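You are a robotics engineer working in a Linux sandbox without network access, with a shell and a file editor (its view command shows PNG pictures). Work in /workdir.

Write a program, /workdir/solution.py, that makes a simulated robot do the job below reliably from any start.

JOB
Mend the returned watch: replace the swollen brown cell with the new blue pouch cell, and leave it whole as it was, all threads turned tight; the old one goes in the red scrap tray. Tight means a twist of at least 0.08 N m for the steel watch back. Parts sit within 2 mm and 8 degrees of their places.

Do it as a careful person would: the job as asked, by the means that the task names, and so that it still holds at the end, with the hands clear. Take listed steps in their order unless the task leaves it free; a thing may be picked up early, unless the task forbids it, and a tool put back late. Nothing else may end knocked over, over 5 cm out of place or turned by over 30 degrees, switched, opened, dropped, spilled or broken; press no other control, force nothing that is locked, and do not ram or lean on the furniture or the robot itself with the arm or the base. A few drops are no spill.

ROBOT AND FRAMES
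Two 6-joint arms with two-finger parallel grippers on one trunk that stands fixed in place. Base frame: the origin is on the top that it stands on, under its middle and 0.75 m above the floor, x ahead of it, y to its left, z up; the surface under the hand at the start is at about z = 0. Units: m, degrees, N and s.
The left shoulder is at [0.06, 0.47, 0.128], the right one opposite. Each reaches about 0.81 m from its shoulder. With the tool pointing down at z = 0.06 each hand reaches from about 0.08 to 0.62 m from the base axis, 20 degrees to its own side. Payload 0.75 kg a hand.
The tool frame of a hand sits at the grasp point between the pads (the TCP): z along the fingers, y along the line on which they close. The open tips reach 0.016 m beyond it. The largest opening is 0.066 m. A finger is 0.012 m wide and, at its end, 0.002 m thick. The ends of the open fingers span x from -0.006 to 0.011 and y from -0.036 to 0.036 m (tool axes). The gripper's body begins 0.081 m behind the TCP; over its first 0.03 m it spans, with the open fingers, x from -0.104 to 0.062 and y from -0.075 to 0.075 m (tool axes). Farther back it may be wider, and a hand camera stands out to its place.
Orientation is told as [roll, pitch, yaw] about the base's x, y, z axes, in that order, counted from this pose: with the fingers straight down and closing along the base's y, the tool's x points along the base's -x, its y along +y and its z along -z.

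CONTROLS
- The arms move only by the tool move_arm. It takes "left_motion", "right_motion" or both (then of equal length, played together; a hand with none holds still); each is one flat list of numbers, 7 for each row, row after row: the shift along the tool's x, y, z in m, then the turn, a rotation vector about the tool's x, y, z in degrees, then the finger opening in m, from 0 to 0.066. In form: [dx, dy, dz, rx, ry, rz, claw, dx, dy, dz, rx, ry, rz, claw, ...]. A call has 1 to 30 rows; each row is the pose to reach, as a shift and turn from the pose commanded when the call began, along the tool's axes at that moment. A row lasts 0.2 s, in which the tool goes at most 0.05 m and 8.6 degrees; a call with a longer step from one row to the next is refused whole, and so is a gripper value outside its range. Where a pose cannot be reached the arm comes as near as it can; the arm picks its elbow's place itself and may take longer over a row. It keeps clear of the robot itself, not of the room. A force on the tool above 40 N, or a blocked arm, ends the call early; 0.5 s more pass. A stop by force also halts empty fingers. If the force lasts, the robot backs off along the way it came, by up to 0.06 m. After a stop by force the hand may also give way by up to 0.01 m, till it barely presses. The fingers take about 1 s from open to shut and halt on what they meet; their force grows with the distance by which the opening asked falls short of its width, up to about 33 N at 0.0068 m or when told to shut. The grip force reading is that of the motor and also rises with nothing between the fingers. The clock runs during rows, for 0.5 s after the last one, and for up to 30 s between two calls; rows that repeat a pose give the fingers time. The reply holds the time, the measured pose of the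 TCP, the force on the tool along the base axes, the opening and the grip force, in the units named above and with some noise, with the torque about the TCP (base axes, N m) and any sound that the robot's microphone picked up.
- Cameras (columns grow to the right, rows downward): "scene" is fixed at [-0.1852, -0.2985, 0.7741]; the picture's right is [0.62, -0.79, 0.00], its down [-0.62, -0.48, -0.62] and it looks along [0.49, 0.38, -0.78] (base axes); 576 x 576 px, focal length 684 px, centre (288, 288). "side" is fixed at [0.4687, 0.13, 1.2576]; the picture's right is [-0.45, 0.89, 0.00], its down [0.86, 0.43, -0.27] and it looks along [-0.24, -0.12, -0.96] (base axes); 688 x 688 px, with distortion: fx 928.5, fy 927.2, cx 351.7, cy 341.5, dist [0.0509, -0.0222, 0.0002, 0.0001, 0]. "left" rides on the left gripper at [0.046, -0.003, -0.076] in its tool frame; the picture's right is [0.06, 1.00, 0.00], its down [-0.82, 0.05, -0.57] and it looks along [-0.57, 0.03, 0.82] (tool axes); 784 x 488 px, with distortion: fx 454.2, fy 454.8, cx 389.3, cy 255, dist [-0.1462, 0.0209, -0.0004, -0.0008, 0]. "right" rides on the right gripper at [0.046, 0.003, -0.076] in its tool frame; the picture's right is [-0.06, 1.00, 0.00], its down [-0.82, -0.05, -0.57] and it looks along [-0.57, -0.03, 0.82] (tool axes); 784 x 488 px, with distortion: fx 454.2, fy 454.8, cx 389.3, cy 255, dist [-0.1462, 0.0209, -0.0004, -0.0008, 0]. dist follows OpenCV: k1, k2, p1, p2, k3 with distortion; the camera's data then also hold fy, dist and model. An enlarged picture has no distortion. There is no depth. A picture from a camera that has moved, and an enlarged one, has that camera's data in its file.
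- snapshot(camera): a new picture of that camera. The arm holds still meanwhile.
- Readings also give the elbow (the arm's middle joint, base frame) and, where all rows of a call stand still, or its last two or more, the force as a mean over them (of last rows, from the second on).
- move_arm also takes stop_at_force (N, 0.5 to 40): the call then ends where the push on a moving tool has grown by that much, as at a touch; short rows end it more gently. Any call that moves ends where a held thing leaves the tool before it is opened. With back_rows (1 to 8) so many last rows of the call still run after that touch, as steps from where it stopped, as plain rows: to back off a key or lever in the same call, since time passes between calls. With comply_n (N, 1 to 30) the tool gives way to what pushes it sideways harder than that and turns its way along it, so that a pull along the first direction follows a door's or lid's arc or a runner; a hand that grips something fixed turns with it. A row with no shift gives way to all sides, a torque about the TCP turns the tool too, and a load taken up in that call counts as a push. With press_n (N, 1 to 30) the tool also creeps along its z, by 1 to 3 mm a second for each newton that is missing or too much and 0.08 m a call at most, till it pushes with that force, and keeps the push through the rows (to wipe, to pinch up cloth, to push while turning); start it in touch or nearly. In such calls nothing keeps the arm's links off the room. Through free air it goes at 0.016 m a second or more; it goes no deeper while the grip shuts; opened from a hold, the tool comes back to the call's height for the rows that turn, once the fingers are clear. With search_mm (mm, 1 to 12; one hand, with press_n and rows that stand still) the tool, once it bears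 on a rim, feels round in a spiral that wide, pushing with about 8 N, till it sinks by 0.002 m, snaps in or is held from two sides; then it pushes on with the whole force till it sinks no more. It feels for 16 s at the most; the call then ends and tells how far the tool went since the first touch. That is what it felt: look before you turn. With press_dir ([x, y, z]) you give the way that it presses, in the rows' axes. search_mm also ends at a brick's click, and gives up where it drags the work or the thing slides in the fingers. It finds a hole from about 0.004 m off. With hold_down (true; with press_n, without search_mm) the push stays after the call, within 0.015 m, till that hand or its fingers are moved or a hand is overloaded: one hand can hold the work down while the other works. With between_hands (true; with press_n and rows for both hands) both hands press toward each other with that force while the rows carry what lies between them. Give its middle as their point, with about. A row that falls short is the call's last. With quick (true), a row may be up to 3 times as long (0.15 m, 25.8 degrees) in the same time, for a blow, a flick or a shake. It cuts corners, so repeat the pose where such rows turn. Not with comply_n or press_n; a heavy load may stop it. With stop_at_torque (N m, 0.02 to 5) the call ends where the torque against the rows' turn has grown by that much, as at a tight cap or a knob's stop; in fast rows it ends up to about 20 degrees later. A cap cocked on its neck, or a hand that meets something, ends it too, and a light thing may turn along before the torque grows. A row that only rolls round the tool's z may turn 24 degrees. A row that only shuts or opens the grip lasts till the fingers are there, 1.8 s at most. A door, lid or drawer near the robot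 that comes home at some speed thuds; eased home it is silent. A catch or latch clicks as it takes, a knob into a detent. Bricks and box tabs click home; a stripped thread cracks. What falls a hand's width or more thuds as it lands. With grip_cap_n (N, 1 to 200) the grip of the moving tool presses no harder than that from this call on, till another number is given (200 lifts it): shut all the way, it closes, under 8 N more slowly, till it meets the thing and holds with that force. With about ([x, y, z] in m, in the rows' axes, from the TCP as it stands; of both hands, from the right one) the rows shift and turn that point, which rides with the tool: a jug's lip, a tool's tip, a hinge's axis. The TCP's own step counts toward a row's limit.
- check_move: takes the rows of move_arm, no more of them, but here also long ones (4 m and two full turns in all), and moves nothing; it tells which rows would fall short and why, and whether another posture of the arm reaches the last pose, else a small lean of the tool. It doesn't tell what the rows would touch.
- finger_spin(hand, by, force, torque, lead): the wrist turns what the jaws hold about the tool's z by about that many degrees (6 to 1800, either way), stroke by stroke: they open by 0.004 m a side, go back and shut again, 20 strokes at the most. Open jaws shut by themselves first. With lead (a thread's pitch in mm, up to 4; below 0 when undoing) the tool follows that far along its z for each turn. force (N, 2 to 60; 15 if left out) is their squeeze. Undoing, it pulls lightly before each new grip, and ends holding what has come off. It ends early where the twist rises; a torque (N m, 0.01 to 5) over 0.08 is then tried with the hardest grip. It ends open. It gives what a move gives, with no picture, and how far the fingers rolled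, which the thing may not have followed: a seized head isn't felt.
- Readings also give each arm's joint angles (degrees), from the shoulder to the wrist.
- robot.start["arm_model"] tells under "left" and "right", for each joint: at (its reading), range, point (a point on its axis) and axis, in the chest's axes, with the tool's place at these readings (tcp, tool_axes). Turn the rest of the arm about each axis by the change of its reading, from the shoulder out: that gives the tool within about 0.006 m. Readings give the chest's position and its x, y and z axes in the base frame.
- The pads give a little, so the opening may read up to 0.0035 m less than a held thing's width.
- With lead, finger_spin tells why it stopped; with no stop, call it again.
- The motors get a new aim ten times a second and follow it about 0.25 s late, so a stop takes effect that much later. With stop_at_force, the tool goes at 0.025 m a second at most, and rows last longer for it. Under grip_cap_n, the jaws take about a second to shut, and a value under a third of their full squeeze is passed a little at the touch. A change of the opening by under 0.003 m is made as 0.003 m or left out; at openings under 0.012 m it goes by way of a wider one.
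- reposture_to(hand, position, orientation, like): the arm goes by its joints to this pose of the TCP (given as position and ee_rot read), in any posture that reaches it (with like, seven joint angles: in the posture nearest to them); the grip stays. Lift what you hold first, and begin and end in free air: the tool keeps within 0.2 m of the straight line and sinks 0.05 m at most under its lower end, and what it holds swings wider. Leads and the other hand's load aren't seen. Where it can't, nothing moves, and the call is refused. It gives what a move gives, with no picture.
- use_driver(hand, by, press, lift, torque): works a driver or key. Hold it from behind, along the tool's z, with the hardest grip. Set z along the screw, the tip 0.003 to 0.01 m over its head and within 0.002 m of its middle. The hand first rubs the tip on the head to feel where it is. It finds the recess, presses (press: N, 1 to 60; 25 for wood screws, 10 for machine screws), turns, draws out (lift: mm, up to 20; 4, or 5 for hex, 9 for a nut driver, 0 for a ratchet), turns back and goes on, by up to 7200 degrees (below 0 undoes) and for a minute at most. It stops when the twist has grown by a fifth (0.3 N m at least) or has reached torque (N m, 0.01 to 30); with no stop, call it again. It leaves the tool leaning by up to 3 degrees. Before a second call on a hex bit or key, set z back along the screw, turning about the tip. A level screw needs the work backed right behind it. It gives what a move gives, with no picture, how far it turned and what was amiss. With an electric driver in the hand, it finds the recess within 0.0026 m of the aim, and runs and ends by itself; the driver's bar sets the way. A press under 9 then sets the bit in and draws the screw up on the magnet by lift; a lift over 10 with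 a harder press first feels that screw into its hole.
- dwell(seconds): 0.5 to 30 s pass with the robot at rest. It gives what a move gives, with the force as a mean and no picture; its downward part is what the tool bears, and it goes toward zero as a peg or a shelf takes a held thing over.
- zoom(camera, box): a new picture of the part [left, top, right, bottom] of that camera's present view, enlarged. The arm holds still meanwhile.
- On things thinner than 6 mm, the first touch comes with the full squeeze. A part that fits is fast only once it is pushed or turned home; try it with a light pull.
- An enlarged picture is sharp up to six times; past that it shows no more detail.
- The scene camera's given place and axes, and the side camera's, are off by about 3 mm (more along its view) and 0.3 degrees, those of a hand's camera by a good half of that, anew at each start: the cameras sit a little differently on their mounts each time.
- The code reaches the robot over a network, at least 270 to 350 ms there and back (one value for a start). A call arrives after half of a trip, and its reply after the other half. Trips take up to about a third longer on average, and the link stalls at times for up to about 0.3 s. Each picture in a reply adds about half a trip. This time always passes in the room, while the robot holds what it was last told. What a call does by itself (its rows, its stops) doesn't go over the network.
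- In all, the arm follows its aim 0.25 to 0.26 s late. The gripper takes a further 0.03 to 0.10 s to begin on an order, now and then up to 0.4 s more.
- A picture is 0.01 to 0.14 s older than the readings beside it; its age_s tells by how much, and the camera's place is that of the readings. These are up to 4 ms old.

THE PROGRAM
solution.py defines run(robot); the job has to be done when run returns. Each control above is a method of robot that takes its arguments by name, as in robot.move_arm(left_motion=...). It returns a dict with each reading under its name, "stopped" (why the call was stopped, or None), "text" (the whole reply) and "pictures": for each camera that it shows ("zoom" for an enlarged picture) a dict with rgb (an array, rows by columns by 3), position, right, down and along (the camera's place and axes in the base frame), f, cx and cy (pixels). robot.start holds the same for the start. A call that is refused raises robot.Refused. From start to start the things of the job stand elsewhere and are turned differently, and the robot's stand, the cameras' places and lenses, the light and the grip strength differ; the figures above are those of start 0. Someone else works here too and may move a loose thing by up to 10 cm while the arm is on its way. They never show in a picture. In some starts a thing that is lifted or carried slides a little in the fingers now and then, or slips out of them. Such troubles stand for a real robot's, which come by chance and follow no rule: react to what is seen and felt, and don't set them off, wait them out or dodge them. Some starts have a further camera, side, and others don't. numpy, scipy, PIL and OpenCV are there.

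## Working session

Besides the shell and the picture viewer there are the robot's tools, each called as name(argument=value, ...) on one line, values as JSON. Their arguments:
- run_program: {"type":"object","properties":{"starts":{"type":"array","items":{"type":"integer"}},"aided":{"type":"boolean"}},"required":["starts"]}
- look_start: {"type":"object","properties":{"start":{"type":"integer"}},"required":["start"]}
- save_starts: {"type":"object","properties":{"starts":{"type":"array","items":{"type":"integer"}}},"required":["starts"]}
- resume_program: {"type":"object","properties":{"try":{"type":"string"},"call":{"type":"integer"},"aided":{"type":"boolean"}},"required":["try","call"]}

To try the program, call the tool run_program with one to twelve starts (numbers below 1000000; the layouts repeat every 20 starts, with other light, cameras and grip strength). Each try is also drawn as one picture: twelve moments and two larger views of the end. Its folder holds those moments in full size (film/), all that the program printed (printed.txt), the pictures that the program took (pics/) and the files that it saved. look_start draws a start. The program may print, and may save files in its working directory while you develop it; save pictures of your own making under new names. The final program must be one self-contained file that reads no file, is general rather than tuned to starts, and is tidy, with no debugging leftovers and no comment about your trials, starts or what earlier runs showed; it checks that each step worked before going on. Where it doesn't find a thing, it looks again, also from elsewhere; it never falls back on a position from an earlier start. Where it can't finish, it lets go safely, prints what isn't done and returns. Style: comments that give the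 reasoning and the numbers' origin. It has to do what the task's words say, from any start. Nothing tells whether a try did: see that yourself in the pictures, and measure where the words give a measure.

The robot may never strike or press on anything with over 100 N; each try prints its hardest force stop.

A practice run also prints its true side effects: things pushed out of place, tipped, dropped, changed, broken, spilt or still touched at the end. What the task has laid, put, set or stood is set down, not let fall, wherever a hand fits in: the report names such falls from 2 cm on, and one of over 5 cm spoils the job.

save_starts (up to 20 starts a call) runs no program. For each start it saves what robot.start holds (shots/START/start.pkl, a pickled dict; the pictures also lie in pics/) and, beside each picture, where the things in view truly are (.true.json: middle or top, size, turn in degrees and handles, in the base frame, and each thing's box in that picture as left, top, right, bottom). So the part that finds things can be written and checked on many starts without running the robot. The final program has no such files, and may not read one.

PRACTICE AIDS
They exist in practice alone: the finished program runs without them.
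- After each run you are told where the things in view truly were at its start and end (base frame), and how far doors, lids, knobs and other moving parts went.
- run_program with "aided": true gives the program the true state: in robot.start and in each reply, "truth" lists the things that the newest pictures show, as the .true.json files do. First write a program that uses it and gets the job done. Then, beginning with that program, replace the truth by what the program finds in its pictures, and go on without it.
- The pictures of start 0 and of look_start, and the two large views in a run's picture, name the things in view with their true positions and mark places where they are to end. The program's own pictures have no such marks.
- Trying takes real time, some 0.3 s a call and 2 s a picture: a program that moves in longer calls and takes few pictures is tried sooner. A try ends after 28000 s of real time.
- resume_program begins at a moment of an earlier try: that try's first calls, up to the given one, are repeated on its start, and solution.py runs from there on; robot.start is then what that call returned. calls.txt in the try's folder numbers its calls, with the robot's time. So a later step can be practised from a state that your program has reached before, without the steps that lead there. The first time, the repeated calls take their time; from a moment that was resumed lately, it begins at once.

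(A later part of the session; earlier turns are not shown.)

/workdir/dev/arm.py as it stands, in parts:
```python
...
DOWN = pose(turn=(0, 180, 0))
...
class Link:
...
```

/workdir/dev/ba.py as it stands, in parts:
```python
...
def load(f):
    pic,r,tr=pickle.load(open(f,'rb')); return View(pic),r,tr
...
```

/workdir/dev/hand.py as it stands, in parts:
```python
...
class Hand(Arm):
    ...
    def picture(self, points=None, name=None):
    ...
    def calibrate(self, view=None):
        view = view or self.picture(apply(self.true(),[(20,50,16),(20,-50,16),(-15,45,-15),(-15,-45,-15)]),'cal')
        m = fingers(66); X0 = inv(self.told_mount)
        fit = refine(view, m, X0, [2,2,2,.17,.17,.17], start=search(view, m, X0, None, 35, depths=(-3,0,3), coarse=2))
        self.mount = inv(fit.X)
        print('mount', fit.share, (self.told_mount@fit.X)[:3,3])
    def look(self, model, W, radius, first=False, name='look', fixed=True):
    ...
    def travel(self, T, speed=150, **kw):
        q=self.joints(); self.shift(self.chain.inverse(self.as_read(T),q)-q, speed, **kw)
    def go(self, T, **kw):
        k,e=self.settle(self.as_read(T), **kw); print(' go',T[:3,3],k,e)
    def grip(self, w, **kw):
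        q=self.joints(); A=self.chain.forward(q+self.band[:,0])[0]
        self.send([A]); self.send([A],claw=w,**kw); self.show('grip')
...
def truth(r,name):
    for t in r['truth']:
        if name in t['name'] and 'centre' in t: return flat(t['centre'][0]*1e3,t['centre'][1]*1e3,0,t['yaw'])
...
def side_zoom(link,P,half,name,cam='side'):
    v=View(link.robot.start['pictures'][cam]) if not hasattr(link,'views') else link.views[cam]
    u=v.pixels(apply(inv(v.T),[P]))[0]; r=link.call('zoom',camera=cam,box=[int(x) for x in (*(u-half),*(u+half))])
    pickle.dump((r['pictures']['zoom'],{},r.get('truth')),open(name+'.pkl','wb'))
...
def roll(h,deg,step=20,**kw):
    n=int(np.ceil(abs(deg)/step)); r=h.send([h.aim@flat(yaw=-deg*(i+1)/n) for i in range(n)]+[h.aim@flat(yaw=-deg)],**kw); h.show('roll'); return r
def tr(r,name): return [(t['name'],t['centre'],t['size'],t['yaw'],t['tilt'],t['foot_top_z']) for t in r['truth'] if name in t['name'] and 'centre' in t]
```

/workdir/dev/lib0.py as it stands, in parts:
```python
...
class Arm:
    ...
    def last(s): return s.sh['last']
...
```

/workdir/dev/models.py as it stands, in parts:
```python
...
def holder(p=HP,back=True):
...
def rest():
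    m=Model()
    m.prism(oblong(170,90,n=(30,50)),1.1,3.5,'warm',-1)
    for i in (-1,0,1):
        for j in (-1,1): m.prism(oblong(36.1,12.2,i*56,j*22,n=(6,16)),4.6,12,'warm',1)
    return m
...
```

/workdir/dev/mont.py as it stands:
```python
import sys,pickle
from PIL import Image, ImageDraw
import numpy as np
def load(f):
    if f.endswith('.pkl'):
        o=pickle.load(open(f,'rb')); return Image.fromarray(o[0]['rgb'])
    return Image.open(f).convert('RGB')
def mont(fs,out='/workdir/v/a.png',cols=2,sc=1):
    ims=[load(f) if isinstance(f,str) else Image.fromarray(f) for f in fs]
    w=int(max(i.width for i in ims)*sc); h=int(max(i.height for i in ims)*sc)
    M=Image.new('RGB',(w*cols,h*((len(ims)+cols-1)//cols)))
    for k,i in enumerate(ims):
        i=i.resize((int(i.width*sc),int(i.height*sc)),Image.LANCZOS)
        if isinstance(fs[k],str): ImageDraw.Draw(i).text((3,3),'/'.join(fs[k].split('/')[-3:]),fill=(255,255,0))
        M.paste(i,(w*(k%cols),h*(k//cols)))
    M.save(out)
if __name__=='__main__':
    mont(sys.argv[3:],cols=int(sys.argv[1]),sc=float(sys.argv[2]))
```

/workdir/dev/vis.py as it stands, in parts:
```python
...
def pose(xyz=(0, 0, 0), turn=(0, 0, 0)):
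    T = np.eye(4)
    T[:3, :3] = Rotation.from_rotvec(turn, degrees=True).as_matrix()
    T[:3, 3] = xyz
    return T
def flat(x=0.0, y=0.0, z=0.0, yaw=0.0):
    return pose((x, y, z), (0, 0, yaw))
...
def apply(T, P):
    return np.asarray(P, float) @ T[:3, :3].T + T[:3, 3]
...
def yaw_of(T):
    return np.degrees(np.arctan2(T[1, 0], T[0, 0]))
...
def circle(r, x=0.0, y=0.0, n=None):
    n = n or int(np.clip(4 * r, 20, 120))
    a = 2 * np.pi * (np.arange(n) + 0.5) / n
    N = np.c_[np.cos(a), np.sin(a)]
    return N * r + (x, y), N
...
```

View /workdir/start0/pics/000_scene.png

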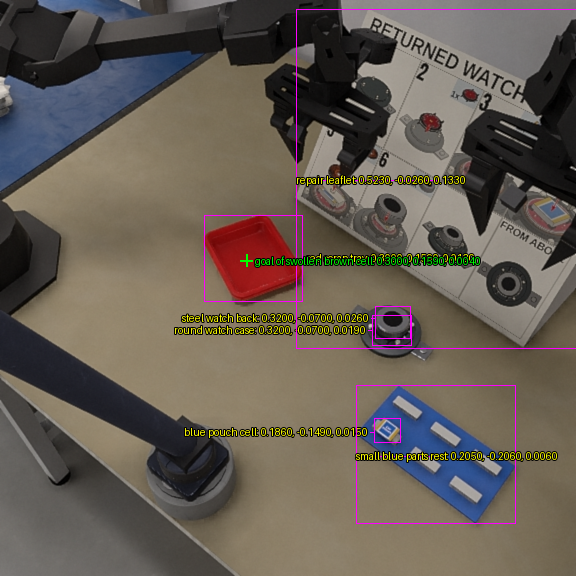

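```bash
cd /workdir; cat > solution.py <<'E'
import sys,pickle; sys.path.insert(0,'/workdir/dev')
from hand import *
def ring(W,r,z): return apply(W,np.c_[circle(r)[0],np.full(len(circle(r)[0]),z)])
def run(robot):
    link=Link(robot); R=Hand(link,'right'); L=Hand(link,'left')
    W=truth(robot.start,'case'); w=W[:2,3]
    L.travel(flat(250,330,220)@DOWN)
    R.travel(flat(*w,110)@DOWN); R.calibrate()
    R.look(holder(),W,75,True)
    R.travel(flat(*w,62,-30)@DOWN,50); R.go(flat(*w,56,-30)@DOWN); R.look(holder(),W,70)
    for i in range(5):
        R.go(flat(*w,41.5,-30)@DOWN,tol=(.6,.6,1,1,1,3))
        R.grip(0,grip_cap_n=20)
        roll(R,120 if i<4 else 140)
        if i<4: R.grip(58); roll(R,-120)
    R.travel(flat(*w,70,110)@DOWN,20)
    rest_=truth(robot.start,'rest'); p=apply(rest_,[56,0,0]); y=yaw_of(rest_)+90
    R.travel(flat(*p[:2],70,y)@DOWN,80); R.look(rest(),rest_,90,True)
    R.go(flat(*p[:2],45,y)@DOWN); R.look(rest(),rest_,90); print(tr(link.last,'back'))
    R.go(flat(*p[:2],33,y)@DOWN); R.grip(60); R.travel(flat(*p[:2],70,y)@DOWN,80);R.look(rest(),rest_,90); print(tr(link.last,'back'))
    R.grip(66)
    R.travel(flat(*w,70,0)@DOWN); R.look(holder(back=False),W,70,True)
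    for yaw in (-90,-45,0,45,90):
        R.go(flat(*w,50,yaw)@DOWN); R.look(holder(back=False),W,70); R.picture(ring(W,26,25),'in%d'%yaw)
    for t in link.last['truth']: print(t)
E
```

```text
(no output)
```

run_program(starts=[14], aided=true)

```text
start 14: the program ran to its end; ended at 185 s after 113 calls; force stops 0; side effects: none; picture: runs/011_start14/film.png
truly, at the start (base frame, m): blue pouch cell middle [0.134, -0.18, 0.015], turned -98.0 degrees; round watch case middle [0.27, -0.02, 0.019], turned -90.0 degrees; steel watch back middle [0.27, -0.02, 0.026], turned -90.0 degrees; red scrap tray top [0.2, 0.158, 0.004], turned -68.0 degrees; red scrap tray middle [0.2, 0.158, 0.013], turned -68.0 degrees; repair leaflet middle [0.517, -0.111, 0.133], turned -101.0 degrees; small blue parts rest middle [0.149, -0.238, 0.006], turned -98.0 degrees
truly, at the end (base frame, m): blue pouch cell middle [0.134, -0.18, 0.015], turned -98.0 degrees; copper charging coil middle [0.27, -0.02, 0.029], turned -90.0 degrees; round watch case middle [0.27, -0.02, 0.019], turned -90.0 degrees; white cell clip middle [0.27, -0.02, 0.026], turned -90.0 degrees; steel watch back middle [0.142, -0.293, 0.019], turned 51.0 degrees; swollen brown cell middle [0.27, -0.02, 0.024], turned -90.0 degrees; red scrap tray top [0.2, 0.158, 0.004], turned -68.0 degrees; red scrap tray middle [0.2, 0.158, 0.013], turned -68.0 degrees; small blue parts rest middle [0.149, -0.238, 0.006], turned -98.0 degrees; repair leaflet middle [0.517, -0.111, 0.133], turned -101.0 degrees
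grip t 122.2 [ 141.54 -293.26   33.44] [ 0.17  0.01 -7.94] F [1.7, 4.7, -1.5] [-0.25, 0.19, -0.07] w 59.7 0.0 None
look share 0.78 216 change [-0.28 -0.19  0.28  0.06 -0.06  0.18]
[('steel watch back', [0.142, -0.293, 0.019], [0.046, 0.046, 0.013], 51.0, 0, [0.012, 0.025])]
grip t 127.2 [ 141.16 -292.05   71.52] [ 0.74 -0.1  -7.36] F [-0.5, 0.9, 0.9] [-0.2, 0.02, 0.04] w 65.69999999999999 0.1 None
look share 0.80 277 change [ 1.77 -1.57  0.24  0.28  0.33  0.58]
 go [270. -20.  50.] 5 [-0.23  0.22 -0.26  0.38 -0.17 -0.16]
look share 0.81 255 change [ 0.35 -0.05 -0.08 -0.06 -0.01  0.03]
 go [270. -20.  50.] 4 [ 0.22  0.08  0.32  0.27 -0.03 -0.23]
look share 0.75 251 change [0.07 0.02 0.31 0.23 0.12 0.05]
 go [270. -20.  50.] 3 [-0.15 -0.05 -0.29  0.03  0.14  0.1 ]
look share 0.77 256 change [-0.46  0.06 -0.33 -0.21 -0.02 -0.08]
 go [270. -20.  50.] 8 [-0.09 -0.2  -0.16 -0.17  0.03 -0.19]
look share 0.82 275 change [-0.06  0.05  0.19 -0.21 -0.1  -0.11]
 go [270. -20.  50.] 5 [ 0.17 -0.16  0.45 -0.05  0.17  0.12]
look share 0.76 238 change [ 0.15 -0.32  0.28 -0.03  0.03  0.03]
{'name': 'blue pouch cell', 'centre': [0.134, -0.18, 0.015], 'size': [0.024, 0.02, 0.005], 'yaw': -98.0, 'tilt': 0, 'foot_top_z': [0.012, 0.017]}
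{'name': 'copper charging coil', 'centre': [0.27, -0.02, 0.029], 'size': [0.026, 0.025, 0.003], 'yaw': -90.0, 'tilt': 0, 'foot_top_z': [0.028, 0.03]}
{'name': 'round watch case', 'centre': [0.27, -0.02, 0.019], 'size': [0.049, 0.058, 0.009], 'yaw': -90.0, 'tilt': 0, 'foot_top_z': [0.014, 0.023]}
{'name': 'white cell clip', 'centre': [0.27, -0.02, 0.026], 'size': [0.031, 0.012, 0.009], 'yaw': -90.0, 'tilt': 0, 'foot_top_z': [0.021, 0.03]}
{'name': 'steel watch back', 'centre': [0.142, -0.293, 0.019], 'size': [0.046, 0.046, 0.013], 'yaw': 51.0, 'tilt': 0, 'foot_top_z': [0.012, 0.025]}
{'name': 'swollen brown cell', 'centre': [0.27, -0.02, 0.024], 'size': [0.024, 0.02, 0.005], 'yaw': -90.0, 'tilt': 0, 'foot_top_z': [0.021, 0.026]}
{'name': 'red scrap tray', 'top': [0.2, 0.158, 0.004], 'size': [0.11, 0.08], 'yaw': -68.0}
{'name': 'red scrap tray', 'centre': [0.2, 0.158, 0.013], 'size': [0.14, 0.11, 0.026], 'yaw': -68.0, 'tilt': 0, 'foot_top_z': [0.0, 0.026]}
{'name': 'small blue parts rest', 'centre': [0.149, -0.238, 0.006], 'size': [0.17, 0.09, 0.012], 'yaw': -98.0, 'tilt': 0, 'foot_top_z': [0.0, 0.012]}
{'name': 'repair leaflet', 'centre': [0.517, -0.111, 0.133], 'size': [0.42, 0.193, 0.265], 'yaw': -101.0, 'tilt': 0, 'foot_top_z': [0.0, 0.265]}
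```

```bash
cd /workdir; ls runs/011_start14/*.pkl | xargs -n1 basename | tr '\n' ' '; python3 dev/mont.py 2 1 runs/011_start14/*_in-90.pkl runs/011_start14/*_in-45.pkl runs/011_start14/*_in0.pkl runs/011_start14/*_in90.pkl runs/011_start14/005_look.pkl runs/011_start14/006_look.pkl
```

```text
001_cal.pkl 002_look.pkl 003_look.pkl 004_look.pkl 005_look.pkl 006_look.pkl 007_look.pkl 008_look.pkl 009_in-90.pkl 010_look.pkl 011_in-45.pkl 012_look.pkl 013_in0.pkl 014_look.pkl 015_in45.pkl 016_look.pkl 017_in90.pkl 
```

View /workdir/v/a.png

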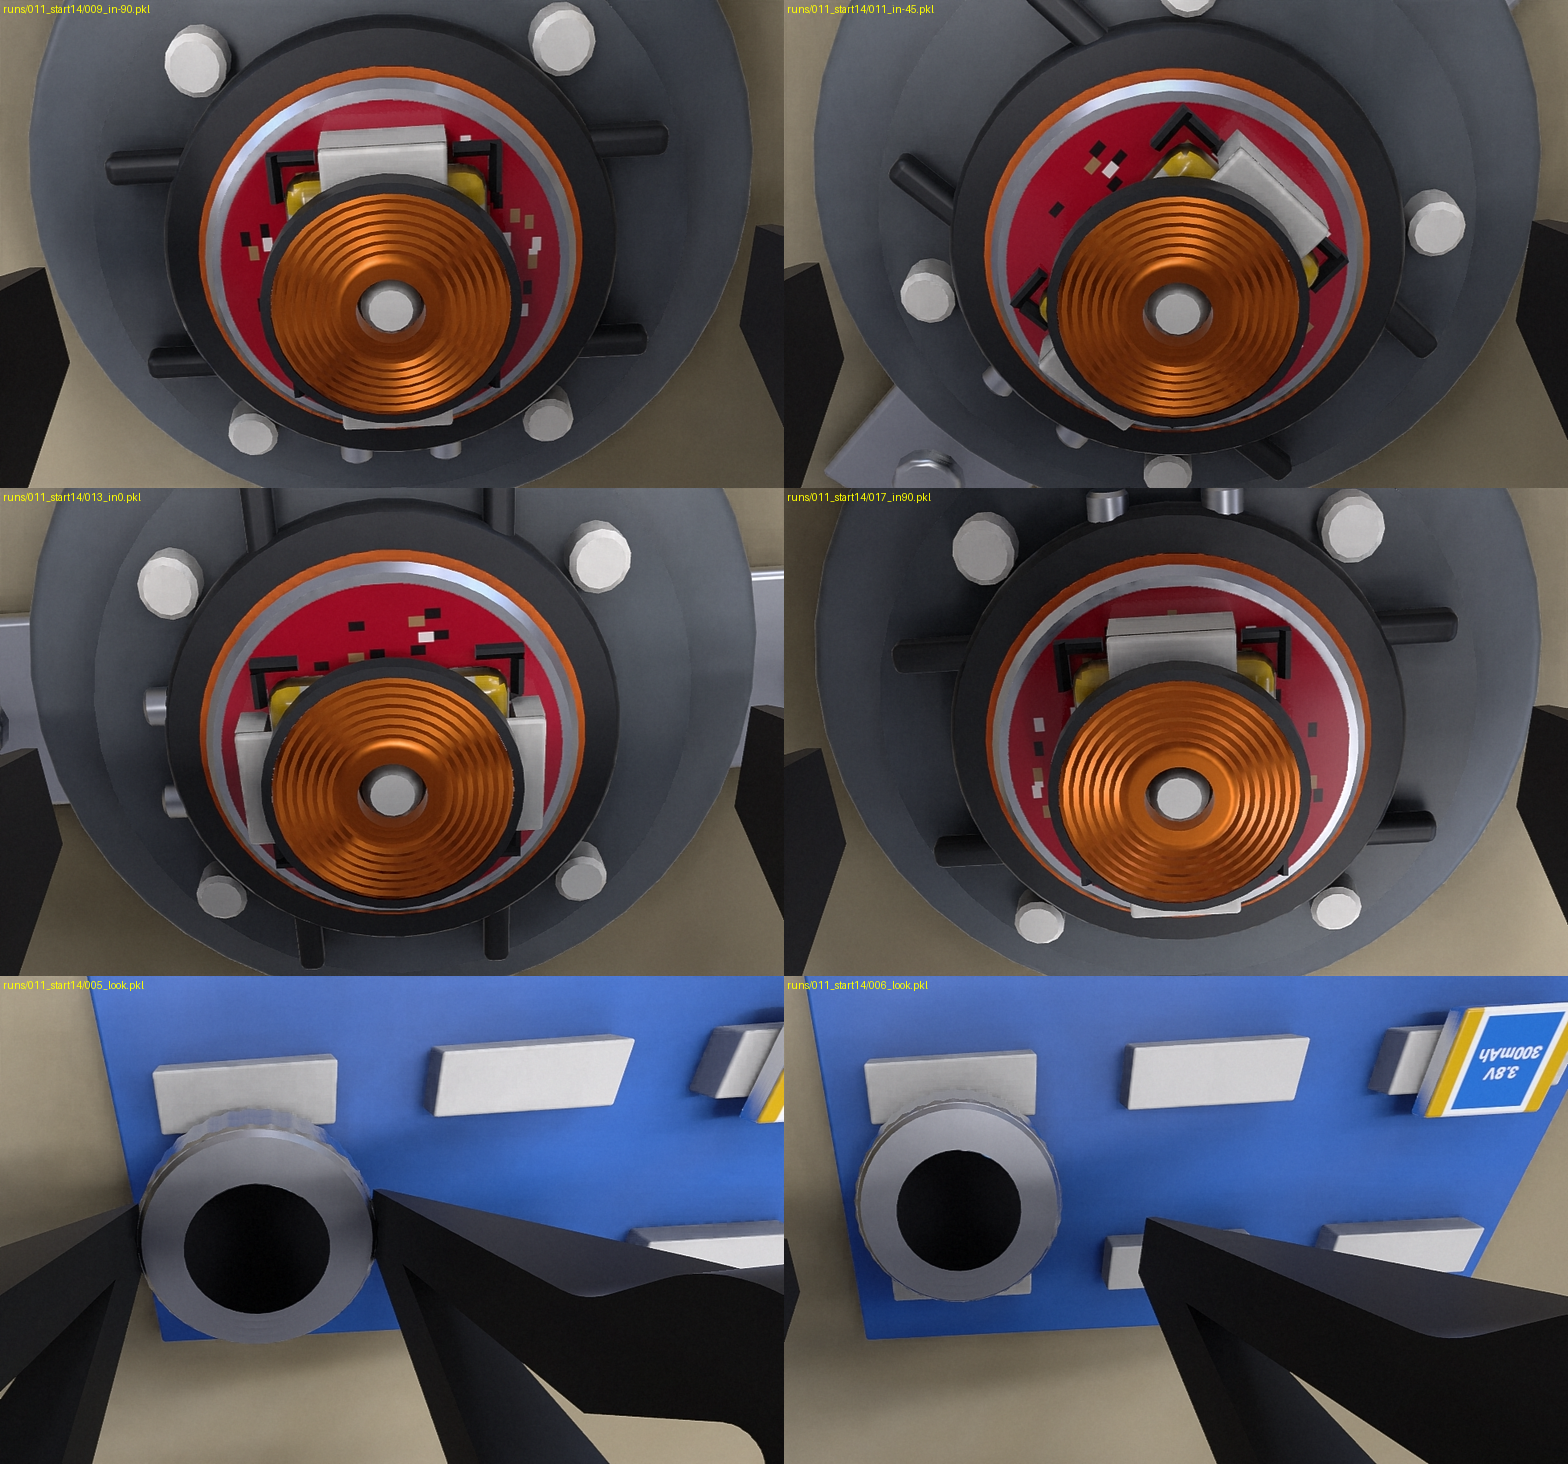

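```bash
cd /workdir; cat >> dev/hand.py <<'E'
def ring(W,r,z): return apply(W,np.c_[circle(r)[0],np.full(len(circle(r)[0]),z)])
def tips(x,y,z,yaw): return flat(x,y,z,yaw)@DOWN@pose((-3,0,-16.1))
def open_back(link,R,W,rest_):
    w=W[:2,3]
    R.travel(flat(*w,110)@DOWN); R.calibrate()
    R.look(holder(),W,75,True)
    R.travel(flat(*w,62,-30)@DOWN,50); R.go(flat(*w,56,-30)@DOWN); R.look(holder(),W,70)
    for i in range(5):
        R.go(flat(*w,41.5,-30)@DOWN,tol=(.6,.6,1,1,1,3))
        R.grip(0,grip_cap_n=20)
        roll(R,120 if i<4 else 140)
        if i<4: R.grip(58); roll(R,-120)
    R.travel(flat(*w,70,110)@DOWN,20)
    p=apply(rest_,[56,0,0]); y=yaw_of(rest_)+90
    R.travel(flat(*p[:2],70,y)@DOWN,80); R.look(rest(),rest_,90,True)
    R.go(flat(*p[:2],45,y)@DOWN); R.look(rest(),rest_,90)
    R.go(flat(*p[:2],33,y)@DOWN); R.grip(60); R.travel(flat(*p[:2],70,y)@DOWN,80);R.look(rest(),rest_,90)
def save(link,hands,name='state'):
    pickle.dump([{k:v for k,v in h.__dict__.items() if k not in('link','log')} for h in hands],open(name+'.st','wb'))
    print('saved',name,link.last['clock'])
def restore(robot,path):
    link=Link(robot); out=[]
    for d in pickle.load(open(path,'rb')):
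        h=Hand.__new__(Hand); h.__dict__.update(d); h.link=link; h.log=[]; out.append(h)
    return link,out
E
cat > solution.py <<'E'
import sys,pickle; sys.path.insert(0,'/workdir/dev')
from hand import *
def run(robot):
    link=Link(robot); R=Hand(link,'right'); L=Hand(link,'left')
    W=truth(robot.start,'case'); w=W[:2,3]; rest_=truth(robot.start,'rest')
    L.travel(flat(250,330,220)@DOWN)
    open_back(link,R,W,rest_)
    R.grip(36)
    R.travel(tips(*w,55,90)); R.look(holder(back=False),W,70,True)
    R.go(tips(*w,35,90)); R.look(holder(back=False),W,70)
    R.go(tips(*w,27.2,90)); R.look(holder(back=False),W,70); R.picture(ring(W,26,25),'coil0')
    R.grip(0,grip_cap_n=8); R.picture(ring(W,26,25),'coil1')
    R.go(tips(*w,40,90)); R.picture(ring(W,26,30),'coil2'); print(tr(link.last,'coil'))
    R.travel(tips(*w,55,90))
    p=apply(rest_,[0,-22,0]); y=yaw_of(rest_)+180
    R.travel(tips(*p[:2],55,y),80); R.look(rest(),rest_,90,True)
    R.go(tips(*p[:2],22,y)); R.look(rest(),rest_,90); print(tr(link.last,'coil'))
    R.go(tips(*p[:2],11.7,y)); R.picture(ring(rest_@flat(0,-22),26,12),'coil3'); R.grip(36); R.go(tips(*p[:2],25,y)); R.picture(ring(rest_@flat(0,-22),26,12),'coil4'); print(tr(link.last,'coil'))
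    R.travel(tips(*p[:2],55,y),80); R.grip(50)
    R.travel(tips(*w,55,90)); R.look(holder(back=False),W,70,True)
    for yaw in (90,45,0,-45,-90):
        R.go(tips(*w,36,yaw)); R.look(holder(back=False),W,70); R.picture(ring(W,26,25),'in%d'%yaw)
    side_zoom(link,[*w,20],58,'open_side');side_zoom(link,[*w,20],48,'open_scene','scene')
    R.grip(50); save(link,[R,L])
E
```

```text
(no output)
```

run_program(starts=[14], aided=true)

```text
start 14: the program ran to its end; ended at 276 s after 175 calls; force stops 0; side effects: none; picture: runs/012_start14/film.png
truly, at the start (base frame, m): blue pouch cell middle [0.134, -0.18, 0.015], turned -98.0 degrees; round watch case middle [0.27, -0.02, 0.019], turned -90.0 degrees; steel watch back middle [0.27, -0.02, 0.026], turned -90.0 degrees; red scrap tray top [0.2, 0.158, 0.004], turned -68.0 degrees; red scrap tray middle [0.2, 0.158, 0.013], turned -68.0 degrees; repair leaflet middle [0.517, -0.111, 0.133], turned -101.0 degrees; small blue parts rest middle [0.149, -0.238, 0.006], turned -98.0 degrees
truly, at the end (base frame, m): blue pouch cell middle [0.135, -0.18, 0.015], turned -98.0 degrees; copper charging coil middle [0.128, -0.235, 0.013], turned -98.0 degrees; round watch case middle [0.27, -0.02, 0.019], turned -90.0 degrees; white cell clip middle [0.27, -0.02, 0.026], turned -90.0 degrees; steel watch back middle [0.141, -0.293, 0.019], turned 51.0 degrees; swollen brown cell middle [0.27, -0.02, 0.024], turned -90.0 degrees; red scrap tray top [0.2, 0.158, 0.004], turned -68.0 degrees; red scrap tray middle [0.2, 0.158, 0.013], turned -68.0 degrees; small blue parts rest middle [0.149, -0.238, 0.006], turned -98.0 degrees; repair leaflet middle [0.517, -0.111, 0.133], turned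 -101.0 degrees
292.85   33.15] [-0.12 -0.06 -7.86] F [-1.4, -2.2, -2.3] [0.12, -0.14, 0.06] w 59.7 0.1 None
look share 0.80 220 change [-0.7  -0.1   0.38  0.03 -0.04  0.2 ]
grip t 123.0 [ 140.78 -292.65   72.23] [ 0.59 -0.33 -8.06] F [0.5, -2.6, -1.2] [0.16, 0.02, -0.01] w 35.7 0.0 None
look share 0.75 209 change [ 2.16 -2.18  0.05  0.11  0.41  0.55]
 go [270.  -17.   51.1] 3 [-0.04 -0.06  0.42  0.06 -0.16 -0.14]
look share 0.82 219 change [ 0.01  0.44  0.32 -0.07  0.02 -0.03]
 go [270.  -17.   43.3] 9 [-0.35 -0.5  -0.9   0.14 -0.08 -0.01]
look share 0.77 204 change [-0.01 -0.05 -0.29 -0.03 -0.01 -0.02]
grip t 154.6 [270.15 -17.05  44.11] [-0.09  0.34 89.9 ] F [-2.0, -3.8, 0.5] [-0.23, 0.0, -0.01] w 24.299999999999997 7.7 None
 go [270.  -17.   56.1] 8 [-0.25 -0.25  0.19  0.37 -0.08 -0.09]
[('copper charging coil', [0.271, -0.02, 0.041], [0.026, 0.025, 0.003], -90.0, 0, [0.04, 0.042])]
look share 0.78 152 change [-2.9   1.48 -0.06 -0.09  0.07 -0.5 ]
 go [ 127.63 -231.97   38.1 ] 4 [-0.12 -0.2  -0.15  0.41 -0.15  0.11]
look share 0.75 134 change [ 0.59  0.24 -0.28 -0.07  0.06 -0.22]
[('copper charging coil', [0.128, -0.234, 0.023], [0.026, 0.025, 0.003], -98.0, 0, [0.021, 0.024])]
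 go [ 127.63 -231.97   27.8 ] 3 [ 0.09 -0.03  0.13  0.4  -0.09 -0.07]
grip t 192.8 [ 127.24 -231.83   27.77] [-0.52  0.14 81.89] F [2.1, 1.8, -0.9] [-0.06, 0.12, -0.04] w 36.5 0.0 None
 go [ 127.63 -231.97   41.1 ] 3 [ 0.19  0.17  0.03 -0.27  0.13 -0.08]
[('copper charging coil', [0.128, -0.235, 0.013], [0.026, 0.025, 0.003], -98.0, 0, [0.012, 0.015])]
grip t 203.2 [ 127.54 -231.53   72.07] [ 0.36 -0.4  82.26] F [-0.9, -2.4, -0.8] [0.05, -0.03, 0.01] w 50.5 0.1 None
look share 0.74 227 change [ 2.05 -2.06  0.5   0.21 -0.19  0.83]
 go [270.  -17.   52.1] 7 [ 0.01  0.29  0.33  0.13 -0.01  0.1 ]
look share 0.76 217 change [ 0.18  0.09 -0.04 -0.05 -0.01 -0.07]
 go [272.12 -17.88  52.1 ] 8 [ 0.05  0.22  0.47 -0.07  0.07 -0.04]
look share 0.81 228 change [-0.16  0.4   0.32  0.04 -0.08 -0.02]
 go [273.  -20.   52.1] 7 [-0.11  0.3  -0.04  0.13 -0.02  0.03]
look share 0.79 251 change [ 0.41 -0.02 -0.24  0.2   0.01  0.03]
 go [272.12 -22.12  52.1 ] 5 [ 0.3  -0.1  -0.    0.03 -0.07  0.12]
look share 0.77 211 change [0.06 0.   0.31 0.06 0.09 0.02]
 go [270.  -23.   52.1] 8 [ 0.02 -0.28  0.19 -0.43  0.11 -0.07]
look share 0.78 223 change [ 0.13 -0.05 -0.09 -0.08 -0.17 -0.01]
grip t 275.6 [269.81 -22.87  53.22] [  0.4   -0.01 -89.95] F [-3.7, -8.6, -3.8] [0.32, -0.06, -0.04] w 50.5 0.0 None
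saved state 275.6
```

```bash
cd /workdir; D=runs/012_start14; python3 dev/mont.py 2 1 $D/*coil1.pkl $D/*coil3.pkl $D/*_in90.pkl $D/*_in45.pkl $D/*_in0.pkl $D/*_in-90.pkl; tail -3 $D/calls.txt
```

```text
173 273.2 s zoom
174 274.5 s move_arm
175 275.6 s move_arm
```

View /workdir/v/a.png

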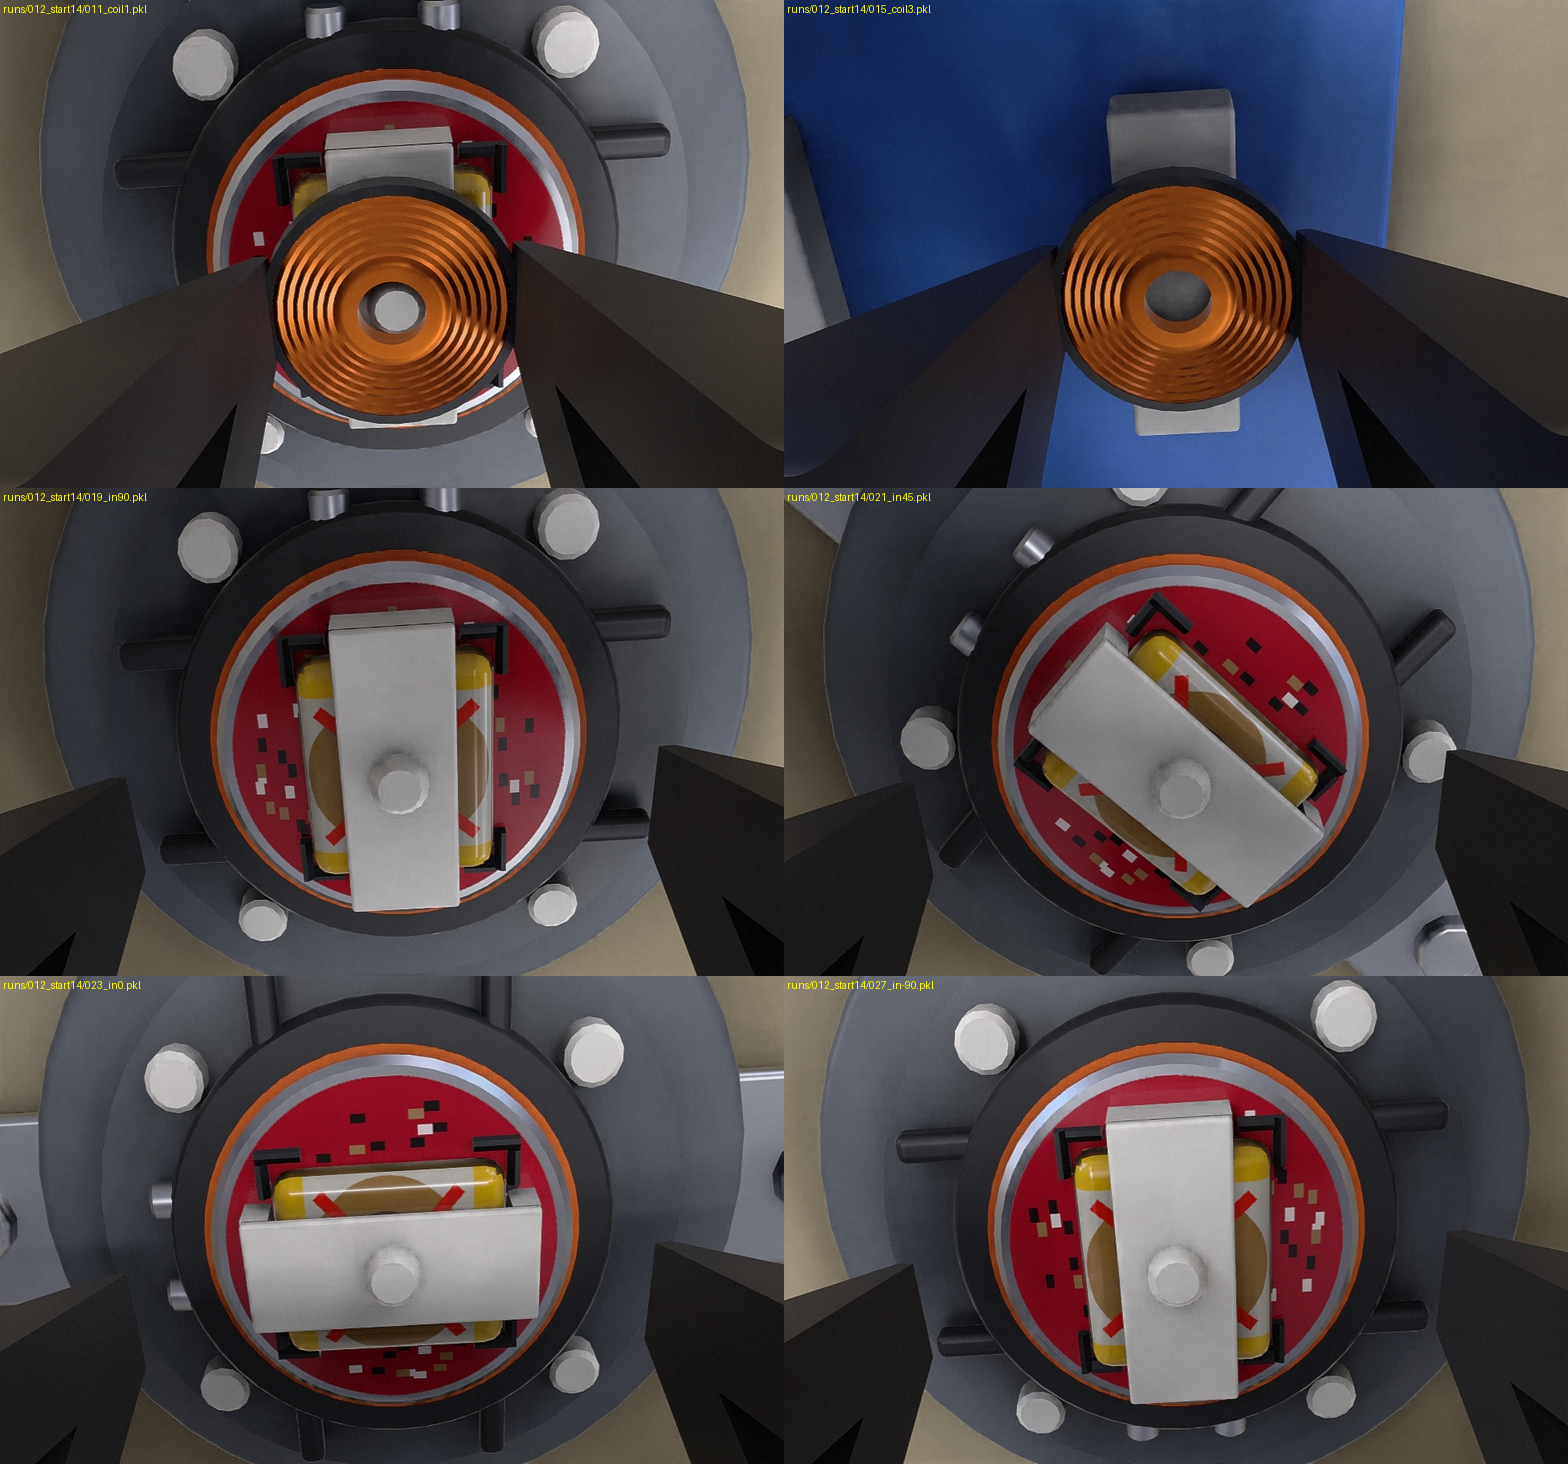

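```bash
cd /workdir; cat > solution.py <<'E'
import sys,pickle; sys.path.insert(0,'/workdir/dev')
from hand import *
def run(robot):
    print(robot.start.keys(), robot.start['pictures'].keys())
    link,(R,L)=restore(robot,'/workdir/runs/012_start14/state.st')
    W=flat(270,-20,0,-90); w=W[:2,3]; rest_=flat(149,-238,0,-98)
    R.grip(38)
    R.go(tips(*w,33,0)); R.look(holder(back=False),W,70)
    R.go(tips(*w,24.5,0)); R.picture(ring(W,26,25),'clip0')
    R.grip(0,grip_cap_n=8); R.picture(ring(W,26,25),'clip1')
    R.go(tips(*w,40,0)); R.picture(ring(W,26,30),'clip2'); print(tr(link.last,'clip'),tr(link.last,'brown'))
    R.travel(tips(*w,55,0))
    p=apply(rest_,[0,22,0]); y=yaw_of(rest_)+180
    R.travel(tips(*p[:2],55,y),80); R.look(rest(),rest_,90,True)
    R.go(tips(*p[:2],22,y)); R.look(rest(),rest_,90); print(tr(link.last,'clip'))
    R.go(tips(*p[:2],10.5,y)); R.picture(ring(rest_@flat(0,22),26,12),'clip3'); R.grip(40); R.go(tips(*p[:2],25,y)); R.picture(ring(rest_@flat(0,22),26,12),'clip4'); print(tr(link.last,'clip'))
    R.travel(tips(*p[:2],55,y),80); R.grip(50)
    R.travel(tips(200,-250,150,0))
    L.travel(tips(*w,120,0));L.calibrate();L.look(holder(back=False),W,70,True);L.travel(tips(*w,50,0))
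    for yaw in (0,45,90,-45,-90):
        L.go(tips(*w,36,yaw)); L.look(holder(back=False),W,70); L.picture(ring(W,26,25),'old%d'%yaw)
    L.grip(28)
    L.go(tips(*w,30,-90)); L.look(holder(back=False),W,70)
    L.go(tips(*w,22.8,-90)); L.picture(ring(W,26,25),'oldg0')
    L.grip(0,grip_cap_n=8); L.picture(ring(W,26,25),'oldg1')
    L.go(tips(*w,40,-90)); L.picture(ring(W,26,30),'oldg2'); print(tr(link.last,'brown'))
    L.travel(tips(*w,70,-90)); T=flat(200,158,0,-68); p=T[:2,3]
    L.travel(tips(*p,70,-68)); L.picture(None,'tray0');L.go(tips(*p,35,-68)); L.picture(None,'tray1'); print(tr(link.last,'brown'))
    L.go(tips(*p,10,-68)); L.picture(None,'tray2'); print(tr(link.last,'brown')); L.grip(30); L.travel(tips(*p,70,-68)); L.picture(None,'tray3'); print(tr(link.last,'brown'))
    L.travel(flat(250,330,220)@DOWN)
    R.travel(tips(*w,55,90)); R.look(holder(back=False),W,70,True)
    for yaw in (90,45,0,-45,-90):
        R.go(tips(*w,32,yaw)); R.look(holder(back=False),W,70); R.picture(ring(W,26,22),'empty%d'%yaw)
    R.grip(50); save(link,[R,L])
E
sed -i 's/k,e=self.settle(self.as_read(T), \*\*kw); print.*/k,e=self.settle(self.as_read(T), **kw); self.link.log=getattr(self.link,"log",[])+[(k,e)]/; s/^        print(name,.share/        if fit.share<0.6: print(name,'"'"'share/' dev/hand.py; grep -n "share" dev/hand.py
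```

```text
43:        print('mount', fit.share, (self.told_mount@fit.X)[:3,3])
53:        if fit.share<0.6: print(name,'share %.2f'%fit.share,fit.count,'change',gap(self.true(view.read),T))
54:        if fit.share>0.5:
83:    print('   disc',round(fit.share,2),T[:3,3],turn_of(T)[:2]); return T
```

resume_program(try="012_start14", call=175, aided=true)

```text
start 14: the program ran to its end; ended at 609 s after 213 calls; force stops 0; side effects: none; picture: runs/013_start14/film.png
truly, at the start (base frame, m): blue pouch cell middle [0.134, -0.18, 0.015], turned -98.0 degrees; round watch case middle [0.27, -0.02, 0.019], turned -90.0 degrees; steel watch back middle [0.27, -0.02, 0.026], turned -90.0 degrees; red scrap tray top [0.2, 0.158, 0.004], turned -68.0 degrees; red scrap tray middle [0.2, 0.158, 0.013], turned -68.0 degrees; repair leaflet middle [0.517, -0.111, 0.133], turned -101.0 degrees; small blue parts rest middle [0.149, -0.238, 0.006], turned -98.0 degrees
truly, at the end (base frame, m): blue pouch cell middle [0.135, -0.18, 0.015], turned -98.0 degrees; copper charging coil middle [0.128, -0.235, 0.013], turned -98.0 degrees; round watch case middle [0.27, -0.02, 0.019], turned -90.0 degrees; white cell clip middle [0.171, -0.243, 0.011], turned -8.0 degrees; steel watch back middle [0.141, -0.293, 0.019], turned 51.0 degrees; swollen brown cell middle [0.201, 0.159, 0.007], turned -70.0 degrees; red scrap tray top [0.2, 0.158, 0.004], turned -68.0 degrees; red scrap tray middle [0.2, 0.158, 0.013], turned -68.0 degrees; small blue parts rest middle [0.149, -0.238, 0.006], turned -98.0 degrees; repair leaflet middle [0.517, -0.111, 0.133], turned -101.0 degrees
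dict_keys(['stopped', 'text', 'clock', 'left_position', 'left_ee_rot', 'left_contact_force', 'left_mean force', 'left_ft_torque', 'left_grip_width', 'left_grasp_force', 'left_joint angles', 'left_elbow', 'right_position', 'right_ee_rot', 'right_contact_force', 'right_mean force', 'right_ft_torque', 'right_grip_width', 'right_grasp_force', 'right_joint angles', 'right_elbow', "right joints allow a turn about the tool's z of", 'chest position', 'chest axes', 'truth', 'pictures', 'arm_model']) dict_keys([])
grip t 278.3 [270.01 -23.07  54.02] [  0.32  -0.09 -90.05] F [2.1, 4.0, -0.4] [-0.24, 0.23, -0.03] w 38.800000000000004 0.0 None
grip t 316.6 [274.17 -20.19  40.37] [ 0.56 -0.13 -0.31] F [-1.2, -2.4, -0.1] [0.16, -0.2, 0.04] w 30.4 7.4 None
[('white cell clip', [0.269, -0.02, 0.042], [0.031, 0.012, 0.009], -90.0, 0, [0.037, 0.046])] [('swollen brown cell', [0.27, -0.02, 0.024], [0.024, 0.02, 0.005], -90.0, 0, [0.021, 0.026])]
[('white cell clip', [0.171, -0.242, 0.023], [0.031, 0.012, 0.009], -7.0, 0, [0.018, 0.027])]
grip t 359.6 [ 171.32 -237.64   26.88] [-0.09  0.31 81.97] F [1.4, 0.9, -2.7] [0.13, -0.01, -0.03] w 40.300000000000004 0.1 None
[('white cell clip', [0.171, -0.243, 0.011], [0.031, 0.012, 0.009], -8.0, 0, [0.007, 0.016])]
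grip t 368.3 [ 170.52 -236.94   72.48] [ 0.25 -0.26 82.06] F [-1.4, -1.7, -2.5] [0.25, -0.2, 0.02] w 50.2 0.1 None
mount 1.0 [ 1.47  3.4  -0.2 ]
grip t 462.8 [270.34 -22.56  51.53] [ -0.09   0.21 -89.87] F [-0.8, 2.0, -1.0] [-0.24, -0.22, 0.01] w 28.1 0.0 None
grip t 488.6 [270.65 -23.32  38.88] [ -0.07  -0.35 -90.12] F [6.7, -13.1, 5.1] [0.41, 0.12, -0.09] w 19.400000000000002 7.4 None
[('swollen brown cell', [0.27, -0.02, 0.041], [0.024, 0.02, 0.005], -90.0, 0, [0.038, 0.043])]
[('swollen brown cell', [0.201, 0.159, 0.037], [0.024, 0.02, 0.005], -69.0, 1, [0.034, 0.039])]
[('swollen brown cell', [0.201, 0.159, 0.012], [0.024, 0.02, 0.005], -70.0, 1, [0.009, 0.015])]
grip t 522.3 [201.05 155.48  25.68] [  0.27  -0.19 -67.71] F [2.3, -3.4, -0.9] [0.29, 0.22, -0.03] w 30.4 0.1 None
[('swollen brown cell', [0.201, 0.159, 0.007], [0.024, 0.02, 0.005], -70.0, 0, [0.004, 0.009])]
grip t 608.9 [269.97 -22.43  49.58] [  0.22   0.2  -89.71] F [0.5, 3.5, -1.3] [0.05, -0.09, 0.01] w 50.2 0.1 None
saved state 608.9
```

```bash
cd /workdir; D=runs/013_start14; python3 dev/mont.py 3 0.8 $D/*clip1.pkl $D/*clip2.pkl $D/*clip4.pkl $D/*old0.pkl $D/*old45.pkl $D/*oldg1.pkl $D/*tray0.pkl $D/*tray1.pkl $D/*tray3.pkl $D/*empty90.pkl $D/*empty45.pkl $D/*empty0.pkl; tail -1 $D/calls.txt
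```

```text
388 608.9 s move_arm
```

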